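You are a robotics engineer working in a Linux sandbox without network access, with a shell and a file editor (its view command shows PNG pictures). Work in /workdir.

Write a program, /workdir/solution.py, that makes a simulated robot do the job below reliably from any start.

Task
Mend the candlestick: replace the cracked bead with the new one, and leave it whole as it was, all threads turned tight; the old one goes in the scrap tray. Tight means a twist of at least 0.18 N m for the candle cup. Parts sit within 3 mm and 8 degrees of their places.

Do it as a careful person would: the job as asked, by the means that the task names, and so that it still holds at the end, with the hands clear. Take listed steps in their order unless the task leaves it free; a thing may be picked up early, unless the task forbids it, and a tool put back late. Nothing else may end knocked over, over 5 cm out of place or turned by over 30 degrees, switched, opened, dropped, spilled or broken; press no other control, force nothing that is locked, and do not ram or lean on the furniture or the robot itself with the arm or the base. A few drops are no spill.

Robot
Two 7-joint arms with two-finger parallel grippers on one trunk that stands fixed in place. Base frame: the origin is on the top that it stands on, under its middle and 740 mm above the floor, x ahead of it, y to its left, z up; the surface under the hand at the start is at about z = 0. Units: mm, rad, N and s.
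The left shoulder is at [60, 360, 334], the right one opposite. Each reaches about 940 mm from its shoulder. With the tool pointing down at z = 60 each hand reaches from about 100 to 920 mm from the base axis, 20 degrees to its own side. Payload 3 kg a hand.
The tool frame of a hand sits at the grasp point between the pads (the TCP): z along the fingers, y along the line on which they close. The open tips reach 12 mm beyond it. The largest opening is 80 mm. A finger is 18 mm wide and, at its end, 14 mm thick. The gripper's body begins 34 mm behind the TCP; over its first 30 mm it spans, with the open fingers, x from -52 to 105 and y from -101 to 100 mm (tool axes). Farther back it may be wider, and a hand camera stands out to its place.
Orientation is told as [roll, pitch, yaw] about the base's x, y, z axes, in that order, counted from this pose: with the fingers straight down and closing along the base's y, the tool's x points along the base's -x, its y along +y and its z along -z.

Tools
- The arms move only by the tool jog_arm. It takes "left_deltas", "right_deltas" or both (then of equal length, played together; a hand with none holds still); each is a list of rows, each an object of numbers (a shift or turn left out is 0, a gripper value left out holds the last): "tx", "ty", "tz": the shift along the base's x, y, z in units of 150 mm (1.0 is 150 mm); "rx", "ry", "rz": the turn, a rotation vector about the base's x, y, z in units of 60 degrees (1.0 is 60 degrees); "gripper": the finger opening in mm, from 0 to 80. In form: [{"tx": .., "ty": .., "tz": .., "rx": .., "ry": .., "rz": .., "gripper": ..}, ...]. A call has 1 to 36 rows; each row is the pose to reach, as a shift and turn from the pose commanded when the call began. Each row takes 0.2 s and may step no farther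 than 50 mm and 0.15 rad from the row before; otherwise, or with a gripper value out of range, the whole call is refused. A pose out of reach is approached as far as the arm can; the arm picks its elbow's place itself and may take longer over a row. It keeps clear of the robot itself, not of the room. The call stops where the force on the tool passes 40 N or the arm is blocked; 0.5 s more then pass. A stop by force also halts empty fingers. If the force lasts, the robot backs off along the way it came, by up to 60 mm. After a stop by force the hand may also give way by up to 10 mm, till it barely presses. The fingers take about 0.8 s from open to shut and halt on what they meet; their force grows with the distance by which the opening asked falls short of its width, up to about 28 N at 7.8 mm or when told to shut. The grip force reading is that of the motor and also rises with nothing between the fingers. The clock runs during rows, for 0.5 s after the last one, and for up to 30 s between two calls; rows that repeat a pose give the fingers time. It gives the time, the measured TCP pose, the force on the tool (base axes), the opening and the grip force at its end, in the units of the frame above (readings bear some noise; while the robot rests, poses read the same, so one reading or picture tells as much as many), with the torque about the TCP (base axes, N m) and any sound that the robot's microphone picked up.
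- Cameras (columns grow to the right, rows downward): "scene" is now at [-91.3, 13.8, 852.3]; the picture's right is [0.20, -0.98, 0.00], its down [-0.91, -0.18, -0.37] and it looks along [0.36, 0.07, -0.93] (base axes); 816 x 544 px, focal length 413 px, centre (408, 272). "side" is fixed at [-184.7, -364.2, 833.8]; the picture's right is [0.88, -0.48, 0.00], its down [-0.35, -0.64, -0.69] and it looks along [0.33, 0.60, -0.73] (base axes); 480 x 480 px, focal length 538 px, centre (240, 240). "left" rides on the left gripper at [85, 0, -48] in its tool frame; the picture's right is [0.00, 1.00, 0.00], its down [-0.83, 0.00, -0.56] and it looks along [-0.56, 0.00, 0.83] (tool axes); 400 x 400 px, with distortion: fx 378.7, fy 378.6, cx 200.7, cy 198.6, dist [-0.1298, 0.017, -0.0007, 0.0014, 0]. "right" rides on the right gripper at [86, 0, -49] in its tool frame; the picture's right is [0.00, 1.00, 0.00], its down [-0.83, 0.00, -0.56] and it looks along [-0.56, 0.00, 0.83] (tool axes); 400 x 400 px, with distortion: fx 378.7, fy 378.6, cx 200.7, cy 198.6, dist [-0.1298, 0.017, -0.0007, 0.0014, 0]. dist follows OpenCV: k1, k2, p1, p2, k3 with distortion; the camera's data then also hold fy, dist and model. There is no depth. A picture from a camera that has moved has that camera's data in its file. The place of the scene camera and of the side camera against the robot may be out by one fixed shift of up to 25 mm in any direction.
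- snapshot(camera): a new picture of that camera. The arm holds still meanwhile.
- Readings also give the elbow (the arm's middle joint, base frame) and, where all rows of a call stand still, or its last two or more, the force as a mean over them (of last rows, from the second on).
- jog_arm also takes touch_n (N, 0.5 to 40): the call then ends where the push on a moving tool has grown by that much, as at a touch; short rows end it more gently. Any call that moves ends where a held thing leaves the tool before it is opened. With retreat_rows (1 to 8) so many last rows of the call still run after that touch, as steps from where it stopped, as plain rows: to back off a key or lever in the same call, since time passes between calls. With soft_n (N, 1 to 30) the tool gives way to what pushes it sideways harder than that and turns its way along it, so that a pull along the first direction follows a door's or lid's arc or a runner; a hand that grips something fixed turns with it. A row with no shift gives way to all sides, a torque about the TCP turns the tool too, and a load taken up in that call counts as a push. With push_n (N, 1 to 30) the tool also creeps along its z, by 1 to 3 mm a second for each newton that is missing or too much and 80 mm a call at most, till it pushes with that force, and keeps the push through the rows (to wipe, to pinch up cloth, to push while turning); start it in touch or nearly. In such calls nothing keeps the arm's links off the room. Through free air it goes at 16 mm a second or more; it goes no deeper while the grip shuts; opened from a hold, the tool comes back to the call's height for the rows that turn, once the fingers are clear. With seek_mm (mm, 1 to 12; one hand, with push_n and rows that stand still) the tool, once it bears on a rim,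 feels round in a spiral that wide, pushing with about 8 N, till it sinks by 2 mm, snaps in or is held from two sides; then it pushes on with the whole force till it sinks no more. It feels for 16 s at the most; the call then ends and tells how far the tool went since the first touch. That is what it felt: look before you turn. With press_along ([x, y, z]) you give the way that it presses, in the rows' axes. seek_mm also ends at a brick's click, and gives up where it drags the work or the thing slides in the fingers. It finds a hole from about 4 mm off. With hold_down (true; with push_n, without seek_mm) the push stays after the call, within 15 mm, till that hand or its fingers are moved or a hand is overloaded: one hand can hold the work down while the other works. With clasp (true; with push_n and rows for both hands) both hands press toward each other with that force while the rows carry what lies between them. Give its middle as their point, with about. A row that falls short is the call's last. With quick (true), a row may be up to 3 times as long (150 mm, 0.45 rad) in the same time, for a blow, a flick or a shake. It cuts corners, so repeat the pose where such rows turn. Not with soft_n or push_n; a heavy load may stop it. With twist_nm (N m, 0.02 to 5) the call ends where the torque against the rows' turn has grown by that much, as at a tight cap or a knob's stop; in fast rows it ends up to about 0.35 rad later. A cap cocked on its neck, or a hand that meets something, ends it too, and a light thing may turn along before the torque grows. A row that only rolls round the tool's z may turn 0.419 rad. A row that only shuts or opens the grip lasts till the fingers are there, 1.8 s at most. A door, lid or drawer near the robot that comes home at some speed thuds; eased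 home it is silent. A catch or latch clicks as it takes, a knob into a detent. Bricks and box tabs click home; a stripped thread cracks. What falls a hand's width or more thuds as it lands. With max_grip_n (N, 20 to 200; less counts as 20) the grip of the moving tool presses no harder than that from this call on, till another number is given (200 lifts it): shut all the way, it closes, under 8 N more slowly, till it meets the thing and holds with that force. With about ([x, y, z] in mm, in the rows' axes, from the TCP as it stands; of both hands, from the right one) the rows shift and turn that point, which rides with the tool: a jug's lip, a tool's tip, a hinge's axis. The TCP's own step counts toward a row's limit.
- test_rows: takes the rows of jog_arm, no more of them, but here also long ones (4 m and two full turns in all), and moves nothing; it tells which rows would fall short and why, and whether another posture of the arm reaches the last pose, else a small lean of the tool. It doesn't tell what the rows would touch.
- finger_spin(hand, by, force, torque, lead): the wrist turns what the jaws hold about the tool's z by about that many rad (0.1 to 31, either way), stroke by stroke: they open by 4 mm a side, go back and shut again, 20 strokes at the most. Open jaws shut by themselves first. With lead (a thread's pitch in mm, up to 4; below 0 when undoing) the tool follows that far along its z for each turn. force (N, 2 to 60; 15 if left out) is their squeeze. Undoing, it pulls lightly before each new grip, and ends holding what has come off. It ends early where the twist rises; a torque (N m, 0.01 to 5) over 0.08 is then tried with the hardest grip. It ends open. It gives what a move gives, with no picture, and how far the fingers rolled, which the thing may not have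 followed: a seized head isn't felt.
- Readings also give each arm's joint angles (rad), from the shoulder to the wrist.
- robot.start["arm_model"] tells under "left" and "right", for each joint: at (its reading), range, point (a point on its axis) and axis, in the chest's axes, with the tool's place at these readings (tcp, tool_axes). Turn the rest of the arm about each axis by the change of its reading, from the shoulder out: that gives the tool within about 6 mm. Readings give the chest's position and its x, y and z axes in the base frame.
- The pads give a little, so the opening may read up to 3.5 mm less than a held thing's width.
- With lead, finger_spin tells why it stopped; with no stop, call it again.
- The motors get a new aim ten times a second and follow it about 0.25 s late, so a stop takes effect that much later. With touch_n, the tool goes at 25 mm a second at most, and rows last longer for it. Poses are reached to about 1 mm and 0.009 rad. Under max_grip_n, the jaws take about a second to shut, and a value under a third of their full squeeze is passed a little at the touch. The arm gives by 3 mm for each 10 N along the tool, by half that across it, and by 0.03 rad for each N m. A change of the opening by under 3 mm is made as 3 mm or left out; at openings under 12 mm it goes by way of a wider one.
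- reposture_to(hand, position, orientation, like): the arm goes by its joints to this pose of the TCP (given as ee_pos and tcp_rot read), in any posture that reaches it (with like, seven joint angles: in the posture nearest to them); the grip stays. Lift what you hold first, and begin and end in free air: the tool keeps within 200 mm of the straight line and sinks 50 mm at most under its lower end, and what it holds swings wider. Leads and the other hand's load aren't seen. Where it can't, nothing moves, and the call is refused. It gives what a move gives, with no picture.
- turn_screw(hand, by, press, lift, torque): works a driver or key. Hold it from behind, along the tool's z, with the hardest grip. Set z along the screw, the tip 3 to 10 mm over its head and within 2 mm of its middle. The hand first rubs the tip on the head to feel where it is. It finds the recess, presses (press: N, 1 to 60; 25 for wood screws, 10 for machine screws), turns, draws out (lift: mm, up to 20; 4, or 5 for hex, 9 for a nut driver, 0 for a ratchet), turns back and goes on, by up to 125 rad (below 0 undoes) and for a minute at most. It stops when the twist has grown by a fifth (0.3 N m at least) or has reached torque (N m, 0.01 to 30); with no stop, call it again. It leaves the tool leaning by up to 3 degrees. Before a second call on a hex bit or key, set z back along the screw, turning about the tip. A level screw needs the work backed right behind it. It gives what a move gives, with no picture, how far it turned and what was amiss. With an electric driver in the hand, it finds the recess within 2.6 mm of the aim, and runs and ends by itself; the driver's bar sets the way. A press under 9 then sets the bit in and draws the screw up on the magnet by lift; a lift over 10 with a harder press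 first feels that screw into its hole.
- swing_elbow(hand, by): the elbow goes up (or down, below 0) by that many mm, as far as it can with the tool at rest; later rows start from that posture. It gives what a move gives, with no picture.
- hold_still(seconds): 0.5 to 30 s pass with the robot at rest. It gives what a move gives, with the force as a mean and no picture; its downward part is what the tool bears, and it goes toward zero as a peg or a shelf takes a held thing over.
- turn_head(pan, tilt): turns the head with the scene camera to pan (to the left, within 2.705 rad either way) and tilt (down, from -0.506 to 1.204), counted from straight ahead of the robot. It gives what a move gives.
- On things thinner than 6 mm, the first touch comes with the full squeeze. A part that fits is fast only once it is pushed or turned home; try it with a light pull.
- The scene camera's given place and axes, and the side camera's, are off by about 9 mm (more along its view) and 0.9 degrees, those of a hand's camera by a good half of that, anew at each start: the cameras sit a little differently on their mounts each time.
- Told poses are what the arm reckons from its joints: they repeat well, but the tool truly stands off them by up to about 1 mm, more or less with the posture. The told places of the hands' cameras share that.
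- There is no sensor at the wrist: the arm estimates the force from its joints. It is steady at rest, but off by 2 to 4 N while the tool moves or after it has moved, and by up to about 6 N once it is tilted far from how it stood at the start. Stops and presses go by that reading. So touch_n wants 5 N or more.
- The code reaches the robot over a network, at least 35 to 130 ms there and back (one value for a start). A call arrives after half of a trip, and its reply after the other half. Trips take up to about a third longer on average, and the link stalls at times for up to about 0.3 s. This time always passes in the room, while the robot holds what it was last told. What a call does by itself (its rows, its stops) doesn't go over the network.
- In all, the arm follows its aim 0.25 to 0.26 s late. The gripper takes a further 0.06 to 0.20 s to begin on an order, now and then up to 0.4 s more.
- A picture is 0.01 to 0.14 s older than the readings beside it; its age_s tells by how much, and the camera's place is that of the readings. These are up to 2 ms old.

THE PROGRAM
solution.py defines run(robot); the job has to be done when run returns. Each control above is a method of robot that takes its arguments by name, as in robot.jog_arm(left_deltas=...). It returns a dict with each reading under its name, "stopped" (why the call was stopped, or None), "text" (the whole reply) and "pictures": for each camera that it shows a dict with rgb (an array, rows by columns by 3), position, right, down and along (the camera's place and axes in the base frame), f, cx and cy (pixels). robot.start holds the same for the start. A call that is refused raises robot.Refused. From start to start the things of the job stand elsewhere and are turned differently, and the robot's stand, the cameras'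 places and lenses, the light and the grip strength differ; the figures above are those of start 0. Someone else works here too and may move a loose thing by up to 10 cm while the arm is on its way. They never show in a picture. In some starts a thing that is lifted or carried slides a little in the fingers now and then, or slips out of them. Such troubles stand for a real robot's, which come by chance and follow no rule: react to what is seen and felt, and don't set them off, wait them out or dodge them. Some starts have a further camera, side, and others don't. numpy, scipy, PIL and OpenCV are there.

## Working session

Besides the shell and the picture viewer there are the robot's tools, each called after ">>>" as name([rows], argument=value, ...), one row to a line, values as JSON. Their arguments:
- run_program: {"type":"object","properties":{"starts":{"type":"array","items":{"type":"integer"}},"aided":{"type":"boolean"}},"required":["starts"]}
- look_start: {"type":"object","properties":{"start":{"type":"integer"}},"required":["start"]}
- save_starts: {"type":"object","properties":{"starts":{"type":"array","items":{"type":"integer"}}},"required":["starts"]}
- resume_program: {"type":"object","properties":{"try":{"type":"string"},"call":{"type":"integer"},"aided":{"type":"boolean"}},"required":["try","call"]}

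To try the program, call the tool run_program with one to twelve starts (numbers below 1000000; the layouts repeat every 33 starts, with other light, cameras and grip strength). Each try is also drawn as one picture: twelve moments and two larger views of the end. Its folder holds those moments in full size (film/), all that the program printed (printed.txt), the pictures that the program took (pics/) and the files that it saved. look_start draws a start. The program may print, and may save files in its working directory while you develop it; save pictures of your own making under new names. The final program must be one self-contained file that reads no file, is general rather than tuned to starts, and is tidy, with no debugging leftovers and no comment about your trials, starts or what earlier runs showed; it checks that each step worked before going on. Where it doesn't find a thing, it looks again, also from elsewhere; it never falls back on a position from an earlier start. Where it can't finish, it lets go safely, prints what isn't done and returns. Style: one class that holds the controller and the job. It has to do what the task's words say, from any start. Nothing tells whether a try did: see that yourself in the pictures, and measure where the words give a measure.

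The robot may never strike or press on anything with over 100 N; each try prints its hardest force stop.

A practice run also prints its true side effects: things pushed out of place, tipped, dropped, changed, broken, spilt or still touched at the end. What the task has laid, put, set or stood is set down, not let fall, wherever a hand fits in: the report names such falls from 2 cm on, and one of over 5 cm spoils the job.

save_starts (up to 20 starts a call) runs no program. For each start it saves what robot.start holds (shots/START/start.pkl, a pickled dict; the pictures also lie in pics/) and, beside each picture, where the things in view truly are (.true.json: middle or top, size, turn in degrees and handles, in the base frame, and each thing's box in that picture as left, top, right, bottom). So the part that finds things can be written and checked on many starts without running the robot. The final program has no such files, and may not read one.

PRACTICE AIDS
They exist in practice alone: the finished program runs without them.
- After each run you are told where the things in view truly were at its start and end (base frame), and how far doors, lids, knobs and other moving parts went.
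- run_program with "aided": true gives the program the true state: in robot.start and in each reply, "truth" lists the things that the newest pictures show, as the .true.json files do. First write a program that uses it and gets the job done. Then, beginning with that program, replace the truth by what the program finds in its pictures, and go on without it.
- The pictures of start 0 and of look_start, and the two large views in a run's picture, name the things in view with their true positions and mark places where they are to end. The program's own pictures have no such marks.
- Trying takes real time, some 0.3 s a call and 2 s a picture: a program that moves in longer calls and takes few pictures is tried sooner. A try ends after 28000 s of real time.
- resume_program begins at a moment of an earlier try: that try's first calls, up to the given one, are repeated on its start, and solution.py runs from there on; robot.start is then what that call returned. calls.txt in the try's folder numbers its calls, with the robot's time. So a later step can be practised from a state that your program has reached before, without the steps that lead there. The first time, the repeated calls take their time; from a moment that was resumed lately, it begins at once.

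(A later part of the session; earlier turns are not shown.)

```bash
cd /workdir && wc -l src/*.py && cat src/a1_head.py src/a2_shapes.py
```

```text
   94 src/a1_head.py
   25 src/a2_shapes.py
  321 src/b_plan.py
  249 src/c_see.py
  192 src/d_look.py
  377 src/e_job.py
 1258 total
"""Mend the candlestick: swap its cracked bead for the new one and screw the cup tight again.

Lengths are in mm and angles in rad, in the robot's base frame unless said otherwise.
"""
import math
from operator import itemgetter

import cv2
import numpy as np
from scipy.optimize import least_squares
from scipy.spatial.distance import cdist
from scipy.spatial.transform import Rotation

first = itemgetter(0)

HANDS = ("right", "left")
UP = np.array([0.0, 0.0, 1.0])
DOWN = np.diag([-1.0, 1.0, -1.0])

# The arms: joints turn about z and y in turn, each a link's offset from the one before.
SHOULDER = {"left": np.array([60.0, 360, 334]), "right": np.array([60.0, -360, 334])}
SENSE = {"left": np.array([-1.0, 1, -1, 1, -1, 1, -1]), "right": np.ones(7)}
LINKS = np.array([[0, 0, 0], [0, 0, 0], [0, 0, 0], [82.5, 0, 316], [-82.5, 0, 384], [0, 0, 0], [-88, 0, 207]])
EFFORT = np.array([1.0, 1.5, 1.0, 1.5, 0.6, 0.6, 0.35])
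ELBOW_BEND = 0.9

# The posture of an idle arm, and how it changes as the shoulder turns under the resting hand.
REST = np.array([0, -0.35, -0.42, 2.3, 0, 1.7, 0])
SWIVEL = np.array([1, 0.17, -1.14, -0.15, 0, 0.22, 0])

# Balls that cover the right arm (link, x, y, z, radius), of which the left is the mirror image,
# and a hand (x, y, z, radius in the tool frame).
ARM = np.array([
    (0, 0, -82, -20, 58), (0, -10, -30, -45, 60), (1, 0, 80, 15, 60), (1, 0, 30, 50, 60), (1, 0, 0, 130, 58),
    (1, 0, 0, 200, 58), (2, 0, 0, 250, 55), (2, 45, 30, 290, 55), (2, 82, 55, 316, 56),
    (3, 0, -55, 0, 56), (3, -45, -30, 35, 55), (3, -82, 0, 75, 57), (4, 0, 0, -240, 57), (4, 0, 35, -185, 50),
    (4, 0, 75, -135, 38), (4, 0, 85, -90, 38), (4, 0, 88, -50, 40), (4, 0, 82, 0, 50), (4, 0, 30, 0, 50),
    (5, 0, 0, 0, 48), (5, -45, 0, 0, 48), (5, -88, 0, -32, 50), (5, -88, 0, 20, 46), (6, 0, 0, -137, 46),
    (6, 0, -50, -128, 26), (6, 0, -74, -126, 25), (6, 0, 60, -96, 12), (6, 0, 88, -96, 14)])
PALM = np.array(
    [(0, y, -50, 17) for y in (-86, -58, -29, 0, 29, 58, 86)] + [(0, y, -80, 21) for y in (-81, -41, 0, 41, 81)]
    + [(0, 0, -105, 32), (-40, 0, -58, 16), (-40, 0, -76, 16), (42, 0, -85, 9), (60, 0, -77, 9)]
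    + [(x, 0, z, 14) for x in (82, 96) for z in (-52, -69)], float)
FINGER = np.array([(0, 7, 3, 9), (0, 9, -11, 12), (0, 12, -25, 14)], float)

# How far from the TCP a part's middle may lie for the pads to hold it (tool axes).
PADS = np.array([6.5, 5, 9.5])

# Upright prisms (x, y, yaw, half length, half width, rounding, foot, top): the robot's stand, the
# arms' plates and the bounds of the room that the arms keep to.
FIXED = np.array(
    [(0, 0, 0, 0, 0, 50, 0, 46), (0, 0, 0, 0, 0, 42, 46, 92), (-21, 0, 0, 90, 20, 6, 91, 106),
     (1550, 0, 0, 1000, 2000, 0, 0, 2000), (-1290, 0, 0, 1000, 2000, 0, 0, 2000), (-1110, 0, 0, 1000, 2000, 0, 0, 290)]
    + [prism for side in (-1, 1)
       for prism in ((19, 360 * side, 0, 83, 65, 30, 0, 25), (0, 1520 * side, 0, 2000, 1000, 0, 0, 220))])

# Balls that cover the mast, the head and the arms' pedestals, and how far a hand has to keep from the robot.
TRUNK = np.array(
    [(-8 - 152 * t, 0, 110 + 740 * t, 20) for t in np.linspace(0, 1, 24)] + [(-140, 0, 860, 110)]
    + [ball for side in (-1, 1) for ball in [(23, 348 * side, 47, 86), (63, 351 * side, 102, 86)]
       + [(60, 358 * side, z, 60) for z in (165, 200, 235, 270)]])
BERTH = 12

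# What the arms keep above until the table has been seen.
UNSEEN = (380, 0, 0, 230, 520, 0, 0, 270)

# The hand's camera and its line of sight, in the tool frame.
LENS, SIGHT = np.array([86.0, 0, -49]), np.array([-0.56, 0, 0.83])

# The parts: radius, height, height of the middle on the whole candlestick, width between the
# fingers, where the middle lies in the tool frame when held, and the lean of the tool that keeps
# the palm clear of the rod.
PARTS = {
    "large": dict(radius=23, height=42, seat=51),
    "cracked": dict(radius=20, height=36, seat=90, width=40, hold=(2, 0, 1.5), lean=0.7),
    "new": dict(radius=20, height=36, seat=90, width=40, hold=(4, 0, 3), lean=0.7),
    "flat": dict(radius=22, height=19, seat=117.5, width=44, hold=(0, 0, 0), lean=0.7),
    "small": dict(radius=17, height=26, seat=140, width=34, hold=(2, 0, 1.5), lean=0.7),
    "cup": dict(radius=18, height=40, seat=173, width=30, hold=(0, 0, 6), lean=0.0),
}
NAMES = {"stick": "the candlestick", "tray": "the scrap tray", "cup": "the candle cup",
         **{name: f"the {name} bead" for name in ("cracked", "new", "flat", "small")}}
FOUND = ("large", "cracked", "flat", "small", "cup")
MENDED = ("large", "new", "flat", "small", "cup")
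ROD_TOP = 162
THREAD = 3
TIGHT = 0.18
TRAY = (60, 50, 24, 4)
LEAFLET = (210, 96, 265)
MIDDLE = np.array([170.0, 0, 0])
YAWS = np.arange(24) * np.pi / 12
LEANS = np.array([-0.55, -0.4, -0.2, 0, 0.35, 0.55, 0.7, 0.85, 0.95, 1.05])
BACK_OFF = 60
MOST_STEPS, MOST_TROUBLES = 200, 20
# Shapes as convex pieces turned on a lathe (radius and height about the middle), and the rings
# on their ends (radius, height, shade inside, least cosine of the view from which they show).
SHAPES = {name: [[(PARTS[name]["radius"] * math.cos(a), PARTS[name]["height"] / 2 * math.sin(a) / math.sin(arc))
                  for a in np.linspace(-arc, arc, 21)]]
          for name, arc in dict(large=1.15, cracked=1.12, new=1.12, flat=1.0, small=0.96).items()}
SHAPES["cup"] = [[(9.5, -20), (9.5, -14)], [(9.5, -14), (15, -8), (15, 16)], [(15, 16), (18, 20)]]
SHAPES["foot"] = [[(51, 0), (52, 2), (52, 11), (47, 16)]]
RINGS = {name: [(radius, end * (part["height"] / 2 - depth), None, 0.4) for end in (1, -1)
                for radius, depth in ((3.55, 0.7), (4.35, 0))] for name, part in PARTS.items()}
RINGS["cup"] = [(11.5, 20, "dark", 0.25)]
RINGS["rod"] = [(2.2, ROD_TOP, "bright", 0.97)]

# Colours as stretches in the plane of log(red / green) and log(blue / green), and their spread.
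TABLE_COLOUR = np.array([0.265, -0.225])
COLOURS = {
    "large": ((-0.45, 0.0), (-1.8, 0.1), 0.17),
    "cracked": ((0.55, 0.25), (1.5, 0.6), 0.13),
    "new": ((0.55, 0.25), (1.5, 0.6), 0.13),
    "flat": ((0.04, -0.16), (0.09, -0.36), 0.055),
    "small": ((0.3, 0.4), (0.55, 1.2), 0.15),
    "cup": ((0.35, -0.75), (0.55, -1.6), 0.22),
    "tray": ((0.7, 0.0), (1.7, -0.2), 0.1),
    "paper": ((0.0, -0.03), (0.04, -0.11), 0.05),
    "table": ((0.21, -0.15), (0.31, -0.26), 0.05),
}
```

```bash
cd /workdir && cat src/b_plan.py
```

```text
class Mender:
    """Holds the controller (kinematics, planning, moves, vision) and the job."""

    def __init__(self, robot):
        self.robot = robot
        self.now = robot.start
        self.limits = np.array(robot.start["arm_model"]["right"]["range"])
        self.limits[3, 0] = ELBOW_BEND
        self.rng = np.random.default_rng(0)
        self.hand = HANDS[0]
        self.cast = {}
        self.mount = {camera: np.zeros(6) for camera in (*HANDS, "scene")}
        self.overview = None
        self.calibrated = set()
        self.stick = None
        self.tray = None
        self.leaflet = None
        self.stack = list(FOUND)
        self.loose = {}
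        self.held = None
        self.lost = []
        self.blanks = []
        self.shunned = []
        self.misses = 0
        self.swap = False
        self.wound = THREAD * 2 * np.pi + 0.7
        self.seat = None
        self.twists = []
        self.scrapped = False
        self.tight = False

    # ------------------------------------------------------------------ kinematics

    @staticmethod
    def spin(axis, angle):
        """Rotation matrices about the x, y or z axis (0, 1, 2) for any array of angles."""
        angle = np.asarray(angle, float)
        turn = np.zeros(angle.shape + (3, 3))
        i, j = (axis + 1) % 3, (axis + 2) % 3
        turn[..., axis, axis] = 1
        turn[..., i, i] = turn[..., j, j] = np.cos(angle)
        turn[..., j, i] = np.sin(angle)
        turn[..., i, j] = -np.sin(angle)
        return turn

    def aim(self, yaw, lean):
        """The tool's axes with the fingers down, leant so that the camera rises, then turned."""
        return self.spin(2, yaw) @ self.spin(1, lean) @ DOWN

    def chain(self, joints, hand=None):
        """Places and axes of an arm's seven links; the last is the tool."""
        hand = hand or self.hand
        joints = np.asarray(joints, float) * SENSE[hand]
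        turn = np.broadcast_to(np.eye(3), joints.shape[:-1] + (3, 3))
        place, places, turns = SHOULDER[hand], [], []
        for k in range(7):
            place = place + turn @ LINKS[k]
            turn = turn @ self.spin(1 if k % 2 else 2, joints[..., k])
            places.append(place)
            turns.append(turn)
        return np.stack(places, -2), np.stack(turns, -3)

    def slack(self, joints):
        """How far the postures are from the nearest joint limit."""
        return np.minimum(joints - self.limits[:, 0], self.limits[:, 1] - joints).min(-1)

    def postures(self, place, turn):
        """Postures that reach a pose, one for each of many angles of the last joint."""
        q7 = np.linspace(*self.limits[6], 72) * SENSE[self.hand][6]
        wrist = turn @ self.spin(2, -q7)
        span = place - wrist @ LINKS[6] - SHOULDER[self.hand]
        upper, fore = np.linalg.norm(LINKS[3:5], axis=1)
        straight = math.atan2(LINKS[3, 0], LINKS[3, 2]) - math.atan2(LINKS[4, 0], LINKS[4, 2])
        found = []
        with np.errstate(invalid="ignore", divide="ignore"):
            q4 = straight + np.arccos(((span ** 2).sum(1) - upper ** 2 - fore ** 2) / (2 * upper * fore))
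            in_fore = self.spin(1, -q4) @ LINKS[3] + LINKS[4]
            in_wrist = np.einsum("nij,ni->nj", wrist, span)
            roll = np.arcsin(-in_wrist[:, 1] / in_fore[:, 0])
            for q5 in (roll, np.pi - roll):
                q6 = np.arctan2(in_fore[:, 0] * np.cos(q5), in_fore[:, 2]) - np.arctan2(in_wrist[:, 0], in_wrist[:, 2])
                arm = wrist @ self.spin(1, -q6) @ self.spin(2, -q5) @ self.spin(1, -q4)
                for s in (1, -1):
                    q1, q3 = np.arctan2(s * arm[:, 1, 2], s * arm[:, 0, 2]), np.arctan2(s * arm[:, 2, 1], -s * arm[:, 2, 0])
                    found.append(np.stack([q1, s * np.arccos(arm[:, 2, 2]), q3, q4, q5, q6, q7], 1))
        middle = self.limits.mean(1)
        found = (np.concatenate(found) * SENSE[self.hand] - middle + np.pi) % (2 * np.pi) - np.pi + middle
        return found[self.slack(found) > 0]

    def follow(self, joints, place, turn):
        """The postures in which short straight moves to these poses end."""
        for _ in range(2):
            places, turns = self.chain(joints)
            axes = np.stack([turns[..., k, :, 1 if k % 2 else 2] for k in range(7)], -2) * SENSE[self.hand][:, None]
            rates = np.concatenate([np.cross(axes, places[..., 6:, :] - places) / 300, axes], -1)
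            twist = np.cross(turns[..., 6, :, :], turn, axis=-2).sum(-1) / 2
            error = np.concatenate([(place - places[..., 6, :]) / 300, twist], -1)
            square = np.swapaxes(rates, -1, -2) @ rates + 1e-5 * np.eye(6)
            joints = joints + (rates @ np.linalg.solve(square, error[..., None]))[..., 0]
        return joints

    # ------------------------------------------------------------------ room around the arms

    def obstacles(self, spare=None):
        """Prisms and balls that this arm must keep off; spare names a part that it may touch."""
        prisms = [*FIXED, UNSEEN] if self.overview is None else list(FIXED)
        if self.stick is not None:
            prisms += [(*self.stick[:2], 0, 0, 0, 52, 0, 22), (*self.stick[:2], 0, 0, 0, 30, 0, 30)]
            if spare not in self.stack:
                prisms.append((*self.stick[:2], 0, 0, 0, 3, 0, ROD_TOP))
                for name in self.stack:
                    part = PARTS[name]
                    prisms.append((*self.stick[:2], 0, 0, 0, part["radius"], 0, part["seat"] + part["height"] / 2))
        for name, (centre, _) in self.loose.items():
            if name != spare:
                prisms.append((*centre[:2], 0, 0, 0, PARTS[name]["radius"] + 2, 0, centre[2] + 20))
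        if self.tray is not None:
            (x, y, yaw), (length, width, height, _) = self.tray, TRAY
            for u, v, a, b in ((length - 2, 0, 2, width), (2 - length, 0, 2, width),
                               (0, width - 2, length, 2), (0, 2 - width, length, 2)):
                prisms.append((*([x, y] + self.spin(2, yaw)[:2, :2] @ [u, v]), yaw, a, b, 0, 0, height))
        if self.leaflet is not None:
            length, depth, height = LEAFLET
            prisms += [(*self.leaflet, length, depth * (1 - t), 10, 0, height * (t + 1 / 8) + 8) for t in np.arange(8) / 8]
        other = HANDS[1 - HANDS.index(self.hand)]
        places, turns = self.chain(self.joints(other), other)
        balls = np.r_[self.arm_balls(places, turns, other), self.hand_balls(places[6], turns[6], 80)]
        return np.array(prisms, np.float32), np.r_[TRUNK, balls]

    def arm_balls(self, places, turns, hand=None):
        link, offsets = ARM[:, 0], ARM[:, 1:4] * [1, SENSE[hand or self.hand][0], 1]
        centres = places[..., link, :] + np.einsum("...nij,nj->...ni", turns[..., link, :, :], offsets)
        return np.concatenate([centres, np.broadcast_to(ARM[:, 4:], centres.shape[:-1] + (1,))], -1)

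    @staticmethod
    def hand_balls(place, turn, opening, load=0):
        """Balls that cover the palm, then the fingers, then a held thing of radius load."""
        finger = FINGER + [0, opening / 2, 0, 0]
        local = np.concatenate([PALM, finger, finger * [1, -1, 1, 1], [(0, 0, 0, load)]])
        centres = place[..., None, :] + local[:, :3] @ np.swapaxes(turn, -1, -2)
        return np.concatenate([centres, np.broadcast_to(local[:, 3:], centres.shape[:-1] + (1,))], -1)

    @staticmethod
    def gaps(balls, obstacles, berth=BERTH):
        """Each ball's distance from the nearest obstacle, the robot's own parts counting as wider by berth."""
        prisms, others = obstacles
        x, y, z = (balls[..., k, None].astype(np.float32) for k in range(3))
        x, y, cos, sin = x - prisms[:, 0], y - prisms[:, 1], np.cos(prisms[:, 2]), np.sin(prisms[:, 2])

        def corner(a, b):
            return np.hypot(np.maximum(a, 0), np.maximum(b, 0)) + np.minimum(np.maximum(a, b), 0)

        side = corner(abs(x * cos + y * sin) - prisms[:, 3], abs(y * cos - x * sin) - prisms[:, 4]) - prisms[:, 5]
        solid = corner(side, np.maximum(prisms[:, 6] - z, z - prisms[:, 7]))
        round_ = (cdist(balls[..., :3].reshape(-1, 3), others[:, :3]) - others[:, 3]).min(1) - berth
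        return np.minimum(solid.min(-1), round_.reshape(balls.shape[:-1])) - balls[..., 3]

    def arm_room(self, joints, obstacles):
        """The least distance of the arm's links from the obstacles, the table and each other."""
        places, turns = self.chain(joints)
        arm = self.arm_balls(places, turns)
        palm = self.hand_balls(places[..., 6, :], turns[..., 6, :, :], 80)[..., :len(PALM), :]
        moving = arm[..., 5:, :]
        room = np.minimum(self.gaps(moving, obstacles, 2), moving[..., 2] - moving[..., 3]).min(-1)
        for near, far, give in ((arm[..., :7, :], arm[..., 14:, :], -2), (arm[..., :7, :], palm, -4),
                                (arm[..., 12:18, :], palm[..., [0, 6, 7, 11, 18, 20], :], 15)):
            between = near[..., :, None, :] - far[..., None, :, :]
            apart = np.linalg.norm(between[..., :3], axis=-1) - near[..., :, None, 3] - far[..., None, :, 3]
            room = np.minimum(room, apart.min((-1, -2)) + give)
        return room

    def free_room(self, joints, obstacles):
        """The least room of a travelling arm, its hand and its load."""
        places, turns = self.chain(joints)
        load = PARTS[self.held[0]]["radius"] + 10 if self.held else 0
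        balls = self.hand_balls(places[..., 6, :], turns[..., 6, :, :], self.reading("opening"), load)
        room = np.minimum(self.gaps(balls, obstacles), balls[..., 2] - balls[..., 3]).min(-1)
        return np.minimum(room, self.arm_room(joints, obstacles))

    # ------------------------------------------------------------------ planning

    def ways(self, places, turns, spare=None, opening=80, extra=0.0):
        """Rate the ways in which an arm can follow one of several paths of the tool.

        places and turns hold one path to a row, extra a cost for each path. Gives a list of
        (cost, row, first posture), the best first.
        """
        turns = np.broadcast_to(turns, places.shape + (3,))
        obstacles = self.obstacles(spare)
        balls = self.hand_balls(places, turns, opening)[..., :-1, :]
        palm = balls[..., :len(PALM), :]
        palm[..., 3] += 2
        room = np.minimum(self.gaps(balls, obstacles).min((1, 2)), (palm[..., 2] - palm[..., 3]).min((1, 2)))
        found = [(row, q) for row in np.flatnonzero(room > 2) for q in self.postures(places[row, 0], turns[row, 0])]
        if not found:
            return []
        rows, begin = (np.array(column) for column in zip(*found))
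        here = self.joints()
        cost = (np.broadcast_to(extra, room.shape) + 6 / room.clip(2, 40))[rows]
        cost = cost + 0.5 * np.linalg.norm((begin - here) * EFFORT, axis=1) + 0.25 * (begin[:, [1, 2, 4]] ** 2).sum(1)
        joints, worst = begin, np.zeros(len(rows))
        for k in range(places.shape[1]):
            after = self.follow(joints, places[rows, k], turns[rows, k])
            slack, clear = self.slack(after), self.arm_room(after, obstacles)
            worst = np.maximum(worst, 0.3 / slack.clip(0.01, 0.5) + 40 / clear.clip(1, 70))
            keep = (slack > 0.04) & (clear > 12) & (abs(after - joints)[:, :6].max(1) < 0.35)
            rows, begin, cost, joints, worst = rows[keep], begin[keep], cost[keep], after[keep], worst[keep]
            if not len(rows):
                return []
        return [(cost[i] + worst[i], rows[i], begin[i]) for i in np.argsort(cost + worst)]

    def route(self, goal):
        """Postures that lead in straight lines of the joints, clear of everything, to goal."""
        here, obstacles = self.joints(), self.obstacles()
        ends = self.free_room(np.array([here, goal]), obstacles)
        steps = np.linalg.norm((goal - here) * EFFORT) / 0.03

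        def shortfall(knots, count):
            lines = np.concatenate(np.linspace(knots[:, :-1], knots[:, 1:], int(count) + 3), 1)
            away = np.linalg.norm((lines[..., None, :] - [here, goal]) * EFFORT, axis=-1)
            return ((ends - 2 + 40 * away).min(-1).clip(None, 25) - self.free_room(lines, obstacles)).clip(0)

        if not shortfall(np.array([[here, goal]]), steps).any():
            return [goal]
        for vias in (1, 2, 3):
            best = mean = np.linspace(here, goal, vias + 2)
            spread = np.pad(np.full((vias, 7), 0.2 + 0.1 * vias), ((1, 1), (0, 0)))
            for turn in range(12):
                knots = np.concatenate([[best], mean + spread * self.rng.normal(size=(47,) + mean.shape)])
                knots[:, 1:-1] = knots[:, 1:-1].clip(self.limits[:, 0] + 0.06, self.limits[:, 1] - 0.06)
                short = shortfall(knots, min(steps / 2, 24) / (vias + 1) + 3)
                length = np.linalg.norm(np.diff(knots, axis=1) * EFFORT, axis=2).sum(1)
                elite = knots[np.argsort(length + 0.1 * short.max(1) + 0.3 * short.mean(1))[:8]]
                best, mean, spread = elite[0], elite.mean(0), 0.5 * spread + 0.6 * elite.std(0)
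                if turn >= 3 and shortfall(best[None], steps / vias + 10).max() < 1.5:
                    return list(best[1:])
        return None

    # ------------------------------------------------------------------ moves

    def reading(self, name, hand=None):
        return np.array(self.now[f"{hand or self.hand}_{name}"], float)

    def joints(self, hand=None):
        return self.reading("joint angles", hand)

    def pose(self):
        return self.reading("ee_pos"), Rotation.from_euler("xyz", self.reading("tcp_rot")).as_matrix() @ DOWN

    def jog(self, rows, **limits):
        """Play rows of (shift, turn vector); tells why the call was stopped, if it was."""
        keys = ("tx", "ty", "tz", "rx", "ry", "rz")
        rows = [dict(zip(keys, map(float, (*(shift / 150), *(turn * 3 / math.pi))))) for shift, turn in rows]
        self.now = self.robot.jog_arm(**{self.hand + "_deltas": rows}, **limits)
        return self.now["stopped"]

    def slide(self, place, turn=None, step=25.0, **limits):
        """Move the tool along a straight line, by step mm a row."""
        here, axes = self.pose()
        twist = np.zeros(3) if turn is None else Rotation.from_matrix(turn @ axes.T).as_rotvec()
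        count = min(36, math.ceil(max(np.linalg.norm(place - here) / step, np.linalg.norm(twist) / 0.12, 1)))
        return self.jog([((place - here) * t, twist * t) for t in np.arange(1, count + 1) / count], **limits)

    def roll(self, angle, step, pause=0, **limits):
        """Turn the upright tool about its own axis, anticlockwise as seen from above."""
        count = math.ceil(abs(angle) / step)
        twist = -angle * self.pose()[1][:, 2]
        return self.jog([(np.zeros(3), twist * max(k, 0) / count) for k in range(1 - pause, count + 1)], **limits)

    def settle(self, place, turn, within=0.4):
        """Go to a nearby pose and correct what is missing; tells whether it was reached."""
        for _ in range(4):
            here, axes = self.pose()
            if np.linalg.norm(place - here) < within and Rotation.from_matrix(turn @ axes.T).magnitude() < within / 60:
                break
            if self.slide(place, turn):
                return False
        return np.linalg.norm(place - self.pose()[0]) < within + 1

    def grip(self, opening):
        self.now = self.robot.jog_arm(**{self.hand + "_deltas": [{"gripper": float(opening)}]})

    def travel(self, goal):
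        """Take the arm to a posture; tells whether there was a way."""
        for via in self.route(goal) or ():
            here = self.joints()
            count = math.ceil(abs((via - here) * EFFORT).max() / 0.9)
            for joints in np.linspace(here, via, count + 1)[1:]:
                places, turns = self.chain(joints)
                try:
                    self.now = self.robot.reposture_to(
                        hand=self.hand, position=places[6].tolist(), like=joints.tolist(),
                        orientation=Rotation.from_matrix(turns[6] @ DOWN).as_euler("xyz").tolist())
                except self.robot.Refused:
                    return False
                self.check(not self.now["stopped"], f"the arm was stopped on its way: {self.now['stopped']}")
        return abs(self.joints() - goal).max() < 0.3

    def enter(self, ways):
        """Travel to the start of the best way that can be got to, and give its row."""
        tried = []
        for _, row, joints in ways:
            if len(tried) < 6 and all(abs(joints - other).max() > 0.4 for other in tried):
                if self.travel(joints):
                    return row
                tried.append(joints)
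        raise LookupError(f"the {self.hand} arm has no clear way there")

    @staticmethod
    def check(condition, trouble):
        if not condition:
            raise RuntimeError(trouble)

    def stand_by(self):
        """Hold the hand high at its own side, the narrow side of the shoulder toward the candlestick."""
        facing = 0.0
        if self.stick is not None:
            x, y, _ = self.stick - SHOULDER[self.hand]
            facing = math.atan2(y * SENSE[self.hand][0], x)
        self.enter((0, 0, REST + share * facing * SWIVEL) for share in (1, 0.6, 0))
```

```bash
cd /workdir && cat src/c_see.py src/d_look.py
```

```text
    # ------------------------------------------------------------------ pictures

    @staticmethod
    def frame(axis):
        """The shortest turn that takes the vertical to axis."""
        pivot = np.cross(UP, axis) + [1e-9, 0, 0]
        angle = math.atan2(np.linalg.norm(pivot), axis[2])
        return Rotation.from_rotvec(pivot / np.linalg.norm(pivot) * angle).as_matrix()

    @staticmethod
    def ring(radius, height, count=16):
        angles = np.arange(count) * 2 * np.pi / count
        return np.stack([radius * np.cos(angles), radius * np.sin(angles), np.full(count, height)], 1)

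    @staticmethod
    def grid(centre, radius, step):
        """A column of level points around centre."""
        ticks = np.arange(-radius, radius + step / 2, step)
        return centre + np.stack(np.meshgrid(ticks, ticks, [0]), -1).reshape(-1, 1, 3)

    def view(self, camera=None):
        """Take a picture and prepare it for the search of colours and edges."""
        camera = camera or self.hand
        view = dict(self.robot.snapshot(camera=camera)["pictures"][camera], camera=camera, likeness={})
        view["axes"] = np.array([view["right"], view["down"], view["along"]], float).T
        view["rgb"] = np.asarray(view["rgb"], np.float32)
        soft = cv2.GaussianBlur(view["rgb"], (0, 0), 1.0) + 6
        view["light"] = soft.mean(2)
        chroma = np.log(soft[..., [0, 2]] / soft[..., 1:2])
        table = self.sample(chroma, self.project(view, self.grid(MIDDLE, 170, 8)))[:, 0]
        table = table[np.linalg.norm(table - TABLE_COLOUR, axis=1) < 0.12]
        if camera not in self.cast and len(table) > 150:
            self.cast[camera] = np.median(table, 0) - TABLE_COLOUR
        view["chroma"] = (chroma - self.cast.get(camera, 0)).astype(np.float32)
        view["blinds"] = []
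        if camera in HANDS:
            (place, turn), gap = self.pose(), self.reading("opening") / 2
            finger = np.array([(x, gap + y, z) for x in (-11, 11) for y, z in ((0, 13), (16, 13), (0, -34), (30, -34))])
            view["blinds"] = [place + (finger * [1, side, 1]) @ turn.T for side in (-1, 1)]
        return view

    def likeness(self, view, name):
        """How much each pixel looks like the colour of a thing, from 0 to 1."""
        if name == "dark":
            return np.log(view["light"]) / -0.45
        if name == "ground":
            return np.maximum(self.likeness(view, "table"), self.likeness(view, "tray"))
        if name not in view["likeness"]:
            a, b, spread = (np.array(value, np.float32) for value in COLOURS[name])
            along = ((view["chroma"] - a) @ (b - a) / ((b - a) @ (b - a))).clip(0, 1)
            off = view["chroma"] - a - along[..., None] * (b - a)
            view["likeness"][name] = np.exp(-(off ** 2).sum(2) / (2 * spread ** 2))
        return view["likeness"][name]

    def eye(self, view):
        """A camera's place and axes, with what has been learnt about its mount."""
        mount = self.mount[view["camera"]]
        return view["position"] + view["axes"] @ mount[:3], view["axes"] @ Rotation.from_rotvec(mount[3:]).as_matrix()

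    def project(self, view, points):
        place, axes = self.eye(view)
        local = (points - place) @ axes
        x, y = (np.clip(local[..., k] / local[..., 2].clip(10, None), -1.3, 1.3) for k in (0, 1))
        k1, k2, p1, p2, k3 = view.get("dist", (0, 0, 0, 0, 0))
        r = x * x + y * y
        gain = 1 + r * (k1 + r * (k2 + r * k3))
        x, y = x * gain + 2 * p1 * x * y + p2 * (r + 2 * x * x), y * gain + p1 * (r + 2 * y * y) + 2 * p2 * x * y
        return np.stack([view["f"] * x + view["cx"], view.get("fy", view["f"]) * y + view["cy"]], -1)

    @staticmethod
    def sample(image, pixels):
        """An image's values at a table of pixels; zero outside."""
        return cv2.remap(image, pixels.astype(np.float32), None, cv2.INTER_LINEAR)

    def stack_bodies(self, place, stack):
        """The candlestick with these parts on it, as (name, middle, axes) for each body."""
        bodies = [("foot", place, np.eye(3))] + [(name, place + PARTS[name]["seat"] * UP, np.eye(3)) for name in stack]
        return bodies + ([] if "cup" in stack else [("rod " + stack[-1], place, np.eye(3))])

    @staticmethod
    def pieces(name):
        if not name.startswith("rod"):
            return SHAPES[name]
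        under = PARTS[name.split()[1]]
        return [[(3, under["seat"] + under["height"] / 2), (3, ROD_TOP - 0.8), (2.2, ROD_TOP)]]

    def outlines(self, view, bodies, others=()):
        """The visible outlines of bodies, which others may hide, and a mask of all that they cover.

        Each outline is (index of the body, points in its frame, normals in the picture, colour inside).
        """
        eye = self.eye(view)[0]
        solids = [(np.linalg.norm(middle + axes[:, 2] * np.mean(piece, 0)[1] - eye), index, piece)
                  for index, (name, middle, axes) in enumerate([*bodies, *others]) for piece in self.pieces(name)]
        solids += [(0, None, blind) for blind in view["blinds"]]
        covered = np.zeros(view["light"].shape, np.uint8)
        found = []

        def add(index, loop, colour, joint=-np.inf):
            pixels = self.project(view, middle + loop @ axes.T)
            length = np.r_[0, np.linalg.norm(np.roll(pixels, -1, 0) - pixels, axis=1).cumsum()]
            steps = np.linspace(0, length[-1], int(np.clip(length[-1] / 5, 16, 90)), endpoint=False)
            points, before, after = (np.stack([np.interp(steps + d, length[:-1], c, period=length[-1]) for c in loop.T], 1)
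                                     for d in (0, -1.5, 1.5))
            at, before, after = (self.project(view, middle + p @ axes.T) for p in (points, before, after))
            normals = (after - before)[:, ::-1] * [1, -1]
            normals *= np.sign(((at - at.mean(0)) * normals).sum()) / (np.linalg.norm(normals, axis=1)[:, None] + 1e-9)
            seen = ((at > 2) & (at < np.array(covered.shape[::-1]) - 3)).all(1)
            seen &= (self.sample(covered, at[None])[0] == 0) & (points[:, 2] > joint + 0.1)
            if seen.any():
                found.append((index, points[seen], normals[seen], colour))

        for _, index, piece in sorted(solids, key=first):
            if index is None:
                hull = cv2.convexHull(self.project(view, piece).astype(np.float32))[:, 0]
            else:
                name, middle, axes = [*bodies, *others][index]
                surface = np.concatenate([self.ring(radius, height, 64) for radius, height in piece])
                pixels = self.project(view, middle + surface @ axes.T).astype(np.float32)
                corners = cv2.convexHull(pixels, returnPoints=False)[:, 0]
                hull = pixels[corners]
                last, joint = piece == self.pieces(name)[-1], -np.inf if piece == self.pieces(name)[0] else piece[0][1]
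                if index < len(bodies) and np.ptp(hull, axis=0).min() > 1:
                    add(index, surface[corners], name if name in COLOURS else "dark" if name == "foot" else None, joint)
                    for radius, height, inside, steep in RINGS.get(name.split()[0], ()) * last:
                        sight = (eye - middle) @ axes - height * UP
                        if sight[2] * np.sign(height) > steep * np.linalg.norm(sight):
                            add(index, self.ring(radius, height, 64), inside)
            cv2.fillConvexPoly(covered, hull.round().astype(np.int32), 255)
            cv2.polylines(covered, [hull.round().astype(np.int32)], True, 255, 3)
        return found, covered

    def edges(self, view, pixels, normals, colour, reach):
        """The best edge within reach of each pixel along its normal: how far out, and whether it is clear."""
        steps = np.arange(-reach - 4, reach + 4.01, 0.5)
        rays = pixels[:, None] + steps[:, None] * normals[:, None]
        aside = normals[:, None, ::-1] * [1, -1]
        profile = np.mean([self.sample(view["rgb"], rays + aside * d) for d in (-1.2, 0, 1.2)], 0)
        profile = 255 * (profile / 255) ** 2
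        slope = profile[:, 7:-5] - profile[:, 5:-7] + 0.6 * (profile[:, 8:-4] - profile[:, 4:-8])
        strength = np.linalg.norm(slope, axis=2)
        merit = strength / (2 * profile[:, 6:-6].mean(2) + 25) * np.exp(-0.3 * (steps[6:-6] / reach) ** 2)
        if colour in ("dark", "bright"):
            merit *= (slope.sum(2) > 0) == (colour == "dark")
        elif colour:
            like = self.sample(self.likeness(view, colour), rays)
            merit *= (0.35 + like[:, :-12]) * (1.2 - like[:, 12:])
        inside = ((rays > 1) & (rays < np.array(view["light"].shape[::-1]) - 2)).all(2)
        merit *= inside[:, 4:-8] & inside[:, 8:-4]
        peaks = (strength[:, 1:-1] >= strength[:, :-2]) & (strength[:, 1:-1] > strength[:, 2:])
        rows, best = np.arange(len(pixels)), (merit[:, 1:-1] * peaks).argmax(1) + 1
        a, b, c = (strength[rows, best + d] for d in (-1, 0, 1))
        offset = steps[best + 6] + 0.25 * (c - a) / np.maximum(2 * b - a - c, 1e-6)
        return offset, peaks[rows, best - 1] & (merit[rows, best] > 0.05)

    def fit(self, views, build, spread, reaches=(7, 4, 2.5), others=()):
        """Fit the bodies that build(values) gives to the edges in views.

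        spread tells how far each value may lie from zero. Gives the values, for each body the share
        of its outline that was found in its place, and a merit by which to compare fits.
        """
        values = np.zeros(len(spread))
        for reach in reaches:
            bodies, marks = build(values), []
            for view in views:
                for index, points, normals, colour in self.outlines(view, bodies, others)[0]:
                    pixels = self.project(view, bodies[index][1] + points @ bodies[index][2].T)
                    offset, clear = self.edges(view, pixels, normals, colour, reach)
                    marks.append((view, index, points, normals, (pixels * normals).sum(1) + offset, clear))

            def misses(values):
                bodies = build(values)
                return [(self.project(view, bodies[index][1] + points @ bodies[index][2].T) * normals).sum(1) - edge
                        for view, index, points, normals, edge, _ in marks]

            def errors(values):
                off = np.concatenate([[]] + [miss[mark[-1]] for miss, mark in zip(misses(values), marks)])
                scale = reach / 4
                return np.r_[np.sign(off) * scale * np.sqrt(np.log1p((off / scale) ** 2)), values / spread]

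            values = least_squares(errors, values, x_scale=spread, max_nfev=15).x
        sought, found = np.zeros((2, len(build(values))))
        for miss, mark in zip(misses(values), marks):
            sought[mark[1]] += len(miss)
            found[mark[1]] += (mark[-1] & (abs(miss) < 1.4)).sum()
        return values, found / sought.clip(8), (found - 0.4 * sought).sum()

    def bodies(self, but=None):
        """The candlestick, the loose parts and the held one as they are known, except but."""
        found = [(name, centre, self.frame(axis)) for name, (centre, axis) in self.loose.items() if name != but]
        if self.stick is not None and but != "stick":
            found += self.stack_bodies(self.stick, self.stack)
        if self.held and but != self.held[0]:
            (name, centre, axis), (place, turn) = self.held, self.pose()
            found.append((name, place + turn @ centre, self.frame(turn @ axis)))
        return found

    def probes(self, name):
        """Sets of a colour, points about a thing's place that show it, and points that don't."""
        ring = self.ring
        if name == "stick":
            top = PARTS[self.stack[-1]]
            return [("dark", ring(45, 17), ring(60, 0)), ("table", ring(62, 0), ring(10, 51)),
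                    (self.stack[-1], ring(0.75 * top["radius"], top["seat"] + 0.3 * top["height"]), ring(40, top["seat"]))]
        if name == "tray":
            edge = ring(2, 0, 24) + [0, 0, 1]
            edge[:, :2] /= abs(edge[:, :2]).max(1, keepdims=True)
            inner, outer = (edge * [TRAY[0] + d, TRAY[1] + d, 18] for d in (-6, 8))
            return [("tray", inner, outer), ("table", outer, inner)]
        if name == "leaflet":
            length, depth, height = LEAFLET
            edge = [(u, 0) for u in np.linspace(-1, 1, 12)] + [(u, v) for u in (-1, 1) for v in (0.1, 0.2, 0.3, 0.4)]
            inner = np.array([(u * (length - 9), depth * (v - 0.96), height * (v + 0.04)) for u, v in edge])
            outer = np.array([(u * (length + 12), depth * (v - 1) - (0 if v else 12), height * v) for u, v in edge])
            return [("paper", inner, outer), ("table", outer, inner)]
        radius = PARTS[name]["radius"]
        inner, outer = np.r_[ring(0.72 * radius, 0, 12), ring(0.45 * radius, 0, 6)], ring(34, 0)
        return [(name, inner, outer), ("ground", outer, inner)]

    def locate(self, view, name, centre, radius):
        """Search a picture for a thing within radius of centre: its rough place, yaw and score."""
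        free = (self.outlines(view, [], self.bodies(name))[1] == 0).astype(np.float32)
        if name in PARTS and self.leaflet is not None:
            tent = np.array([(u, v, 1 - abs(v)) for u in np.linspace(-1, 1, 15) for v in np.linspace(-1, 1, 15)]) * LEAFLET
            pixels = self.project(view, tent @ self.spin(2, self.leaflet[2]).T + [*self.leaflet[:2], 0])
            cv2.fillConvexPoly(free, cv2.convexHull(pixels.round().astype(np.int32)), 0)
        probes = [(np.dstack([self.likeness(view, colour) * free, free]), *sides) for colour, *sides in self.probes(name)]
        yaws = {"tray": np.arange(12) * np.pi / 12, "leaflet": np.arange(-8, 9) * 0.08 - np.pi / 2}.get(name, np.zeros(1))
        step = {"tray": 9, "leaflet": 12}.get(name, max(3, radius / 80))
        for fine in (False, True):
            places, scores = self.grid(centre, radius, step), []
            for yaw in yaws:
                score = np.ones(len(places))
                for thing, blank in self.blanks:
                    score *= (thing != name) | (np.linalg.norm(places[:, 0, :2] - blank[:2], axis=1) > 25)
                for image, *sides in probes:
                    inner, outer = (self.sample(image, self.project(view, places + side @ self.spin(2, yaw).T)).mean(1)
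                                    for side in sides)
                    contrast = inner[:, 0] / (inner[:, 1] + 1e-6) - outer[:, 0] / (outer[:, 1] + 1e-6)
                    score = score * contrast.clip(0, 1.2) * (2.5 * np.minimum(inner[:, 1], outer[:, 1]) - 0.5).clip(0, 1)
                scores.append(score ** (1 / len(probes)))
            scores = np.array(scores)
            row, best = np.unravel_index(scores.argmax(), scores.shape)
            if fine:
                weight = (scores - 0.95 * scores.max()).clip(0) + 1e-12
                return weight.sum(0) @ places[:, 0] / weight.sum(), weight.sum(1) @ yaws / weight.sum(), scores.max()
            centre, radius, step = places[best, 0], 2 * step, step / 4
            yaws = yaws[row] + (np.arange(-4, 5) * (yaws[1] - yaws[0]) / 4 if len(yaws) > 1 else np.zeros(1))

    # ------------------------------------------------------------------ finding things

    def watch(self, target, distance, lean, extra=0.0):
        """Take a picture of target with the hand's camera, from the side that is easiest."""
        turns = self.aim(YAWS, lean)
        places = target - turns @ (LENS + distance * SIGHT)
        ways = self.ways(places[:, None], turns[:, None], extra=extra)
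        row = self.enter(way for way in ways if self.free_room(way[2], self.obstacles()) > 15)
        return self.view(), YAWS[row]

    def notice(self, view, name, centre=MIDDLE, radius=420):
        """Note where a picture shows a thing; tells whether it does."""
        height = PARTS[name]["height"] / 2 if name in PARTS else 0
        place, yaw, score = self.locate(view, name, np.array([*centre[:2], height]), radius)
        if score < 0.5:
            return False
        if name in PARTS:
            self.loose[name] = place, UP
        else:
            setattr(self, name, place if name == "stick" else (*place[:2], yaw))
        return True

    def survey(self):
        """Get both arms out of the way and look over the table from the head."""
        for self.hand in HANDS:
            self.stand_by()
        self.now = self.robot.turn_head(pan=0.0, tilt=1.2)
        self.overview = self.view("scene")
        self.notice(self.overview, "leaflet", np.array([450.0, 50, 0]), 300)
        self.lost = [name for name in ("stick", "tray", "new") if not self.notice(self.overview, name)]
        if self.stick is not None:
            self.take_over(min(HANDS, key=self.handicap))

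    def handicap(self, hand):
        """What it costs an arm to work at the candlestick."""
        self.hand = hand
        turns = self.aim(YAWS, PARTS["cracked"]["lean"])
        paths = self.paths(np.tile(self.stick + PARTS["cracked"]["seat"] * UP, (len(YAWS), 1)), turns, 100)
        ways = self.strokes(np.pi)[0], self.ways(paths, turns[:, None], "cracked", 60)
        return sum(way[0][0] if way else 50 for way in ways) + self.stick[1] * SHOULDER[hand][1] / 40000

    def take_over(self, hand):
        """Go on with this hand, the other standing by."""
        self.hand = HANDS[1 - HANDS.index(hand)]
        self.stand_by()
        self.hand = hand

    def lookouts(self):
        """Pictures in which to search, from more and more places."""
        yield self.view()
        self.stand_by()
        yield self.view("scene")
        for x, y in ((90, 0), (250, -180), (250, 180), (60, 190), (60, -190), (330, 0), (300, 400), (300, -400)):
            try:
                yield self.watch(np.array([x, y, 0.0]), 380, 0.7)[0]
            except LookupError:
                continue

    def search(self, name):
        """Find a thing that isn't where it was thought to be."""
        if name in PARTS and self.on_rod(name):
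            self.stack.append(name)
        elif not any(self.notice(view, name) for view in self.lookouts()):
            self.blanks = []
            raise RuntimeError(f"can't find {NAMES[name]}")
        self.lost.remove(name)

    def miss(self, name, place):
        """Give a thing up for lost, as it isn't at place."""
        self.loose.pop(name, None)
        self.lost.insert(0, name)
        self.blanks.append((name, place))
        raise RuntimeError(f"{NAMES[name]} isn't where it was")

    def on_rod(self, name):
        """Whether a part has dropped onto the rod."""
        if self.stick is None or PARTS[name]["seat"] != PARTS[FOUND[len(self.stack)]]["seat"]:
            return False
        view = self.watch(self.stick + 110 * UP, 220, 0.0)[0]
        return self.fit_stick([view], self.stack + [name], (14, 7, 4, 2.5))[1][len(self.stack) + 1] > 0.55

    def fit_stick(self, views, stack, reaches, lift=1e-3, mount=False):
        """Fit the candlestick, its parts with their play on the rod, and if asked the camera's mount."""
        def build(values):
            if mount:
                self.mount[self.hand] = values[-6:]
            bodies = self.stack_bodies(self.stick + values[:3], stack)
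            for k, name in enumerate(stack):
                play = [*values[4 + 2 * k:6 + 2 * k], values[3] * (name == "cup")]
                bodies[k + 1] = name, bodies[k + 1][1] + play, np.eye(3)
            return bodies

        spread = [10, 10, lift, 3] + [0.4, 0.4] * len(stack) + [5, 5, 5, 0.01, 0.01, 0.01] * mount
        values, support, _ = self.fit(views, build, np.array(spread), reaches, self.bodies("stick"))
        return build(values), support

    def sight_stick(self, view):
        """Measure the candlestick; gives the middle of its top part."""
        for again in (False, True):
            if again and not self.notice(view, "stick", self.stick, 130):
                break
            bodies, support = self.fit_stick([view], self.stack, (14, 7, 4, 2.5))
            if support[len(self.stack)] > 0.45 and np.sort(support)[-2] > 0.45:
                self.stick = bodies[0][1] * [1, 1, 0]
                return bodies[len(self.stack)][1]
        return self.miss("stick", self.stick)

    def calibrate(self):
        """Learn how the hand's camera sits from several views of the candlestick, and right the survey."""
        surveyed, views, yaws = self.stick, [], []
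        for height, distance, lean in ((120, 235, 0.0), (135, 200, 0.0), (150, 180, 0.6), (160, 150, 0.0)):
            alike = sum(np.maximum(np.cos(YAWS - yaw) + 0.4, 0) for yaw in yaws) if lean == 0 else 0
            view, yaw = self.watch(self.stick + height * UP, distance, lean, 3 * alike)
            if not views and not self.notice(view, "stick", self.stick, 130):
                self.miss("stick", self.stick)
            views.append(view)
            yaws += [yaw] * (lean == 0)
        bodies, support = self.fit_stick(views, self.stack, (24, 14, 8, 4, 2.5), mount=True)
        self.check(np.median(support) > 0.6, "the views of the candlestick don't agree")
        self.stick = bodies[0][1] * [1, 1, 0]
        shift = self.stick - surveyed
        if not self.calibrated and np.linalg.norm(shift) < 55:
            self.mount["scene"][:3] = shift @ self.overview["axes"]
            self.notice(self.overview, "leaflet", np.array([450.0, 50, 0]), 300)
            for name in {"tray", "new"} - set(self.lost):
                self.notice(self.overview, name)
        self.calibrated.add(self.hand)

    def resting(self, name, place, axis):
        """The middle of a part that lies at place with its axis so, on the table or in the tray."""
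        level = max(radius * math.hypot(*axis[:2]) - height * axis[2] for piece in SHAPES[name] for radius, height in piece)
        return np.array([*place[:2], level + TRAY[3] * self.in_tray(place)])

    def in_tray(self, place, margin=0):
        if self.tray is None:
            return False
        local = (place[:2] - self.tray[:2]) @ self.spin(2, self.tray[2])[:2, :2]
        return bool((abs(local) < np.array(TRAY[:2]) - margin).all())

    def sight_loose(self, view, name):
        """Measure where a loose part lies and how; gives its middle and its axis."""
        if not self.notice(view, name, self.loose[name][0], 130):
            self.miss(name, self.loose[name][0])
        place, others = self.loose[name][0], self.bodies(name)
        blob = self.likeness(view, name) * (self.outlines(view, [], others)[1] == 0) > 0.5
        for _ in range(3):
            places = self.grid(place, 27, 1.5)
            place = np.average(places[:, 0], 0, self.sample(blob.astype(np.float32), self.project(view, places))[:, 0] + 1e-3)

        def attempt(shift, start, tilt):
            def build(values):
                axis = self.frame(start) @ Rotation.from_rotvec([*values[2:], 0]).apply(UP)
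                return [(name, self.resting(name, place + shift + [*values[:2], 0], axis), self.frame(axis))]

            values, support, merit = self.fit([view], build, np.array([8, 8, tilt, tilt]), (16, 9, 5, 2.5), others)
            _, centre, axes = build(values)[0]
            return merit, support[0], centre, axes[:, 2]

        best = max((attempt(shift, UP, 1e-4) for shift in (0 * UP, *self.ring(5, 0, 5))), key=first)
        if best[1] < 0.8:
            starts = [self.spin(2, yaw) @ self.spin(1, tilt) @ UP for yaw in YAWS[::2] for tilt in (0.5, 0.95, 1.5)]
            tilted = max((attempt(0, start, 0.3) for start in starts), key=first)
            best = tilted if tilted[0] > best[0] + 5 and tilted[3][2] < 0.98 else best
        if best[1] < 0.45:
            self.miss(name, place)
        self.loose[name] = best[2:]
        return best[2:]

    def sight_held(self, view):
        """Measure how the held part sits between the fingers; tells whether it could be made out."""
        (name, centre, axis), (place, turn) = self.held, self.pose()

        def attempt(sag, tilt):
            def posed(values):
                return centre + values[:3] - sag * UP @ turn, Rotation.from_rotvec([*values[3:], 0]).apply(axis)

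            def build(values):
                middle, along = posed(values)
                return [(name, place + turn @ middle, self.frame(turn @ along))]

            values, support, merit = self.fit([view], build, np.array([2, 1, 2, tilt / 10, tilt]), (12, 6, 3, 2.5))
            return merit, support[0], *posed(values)

        best = attempt(0, 1e-4)
        for tilt, margin in ((1e-4, 3), (0.15, 8)):
            other = max((attempt(sag, tilt) for sag in (-3, 0, 3, 6, 10)), key=first)
            if other[0] > best[0] + margin and (tilt < 0.1 or other[3] @ axis < math.cos(0.07)):
                best = other
        if best[1] > 0.5:
            self.held = name, *best[2:]
        return best[1] > 0.5
```

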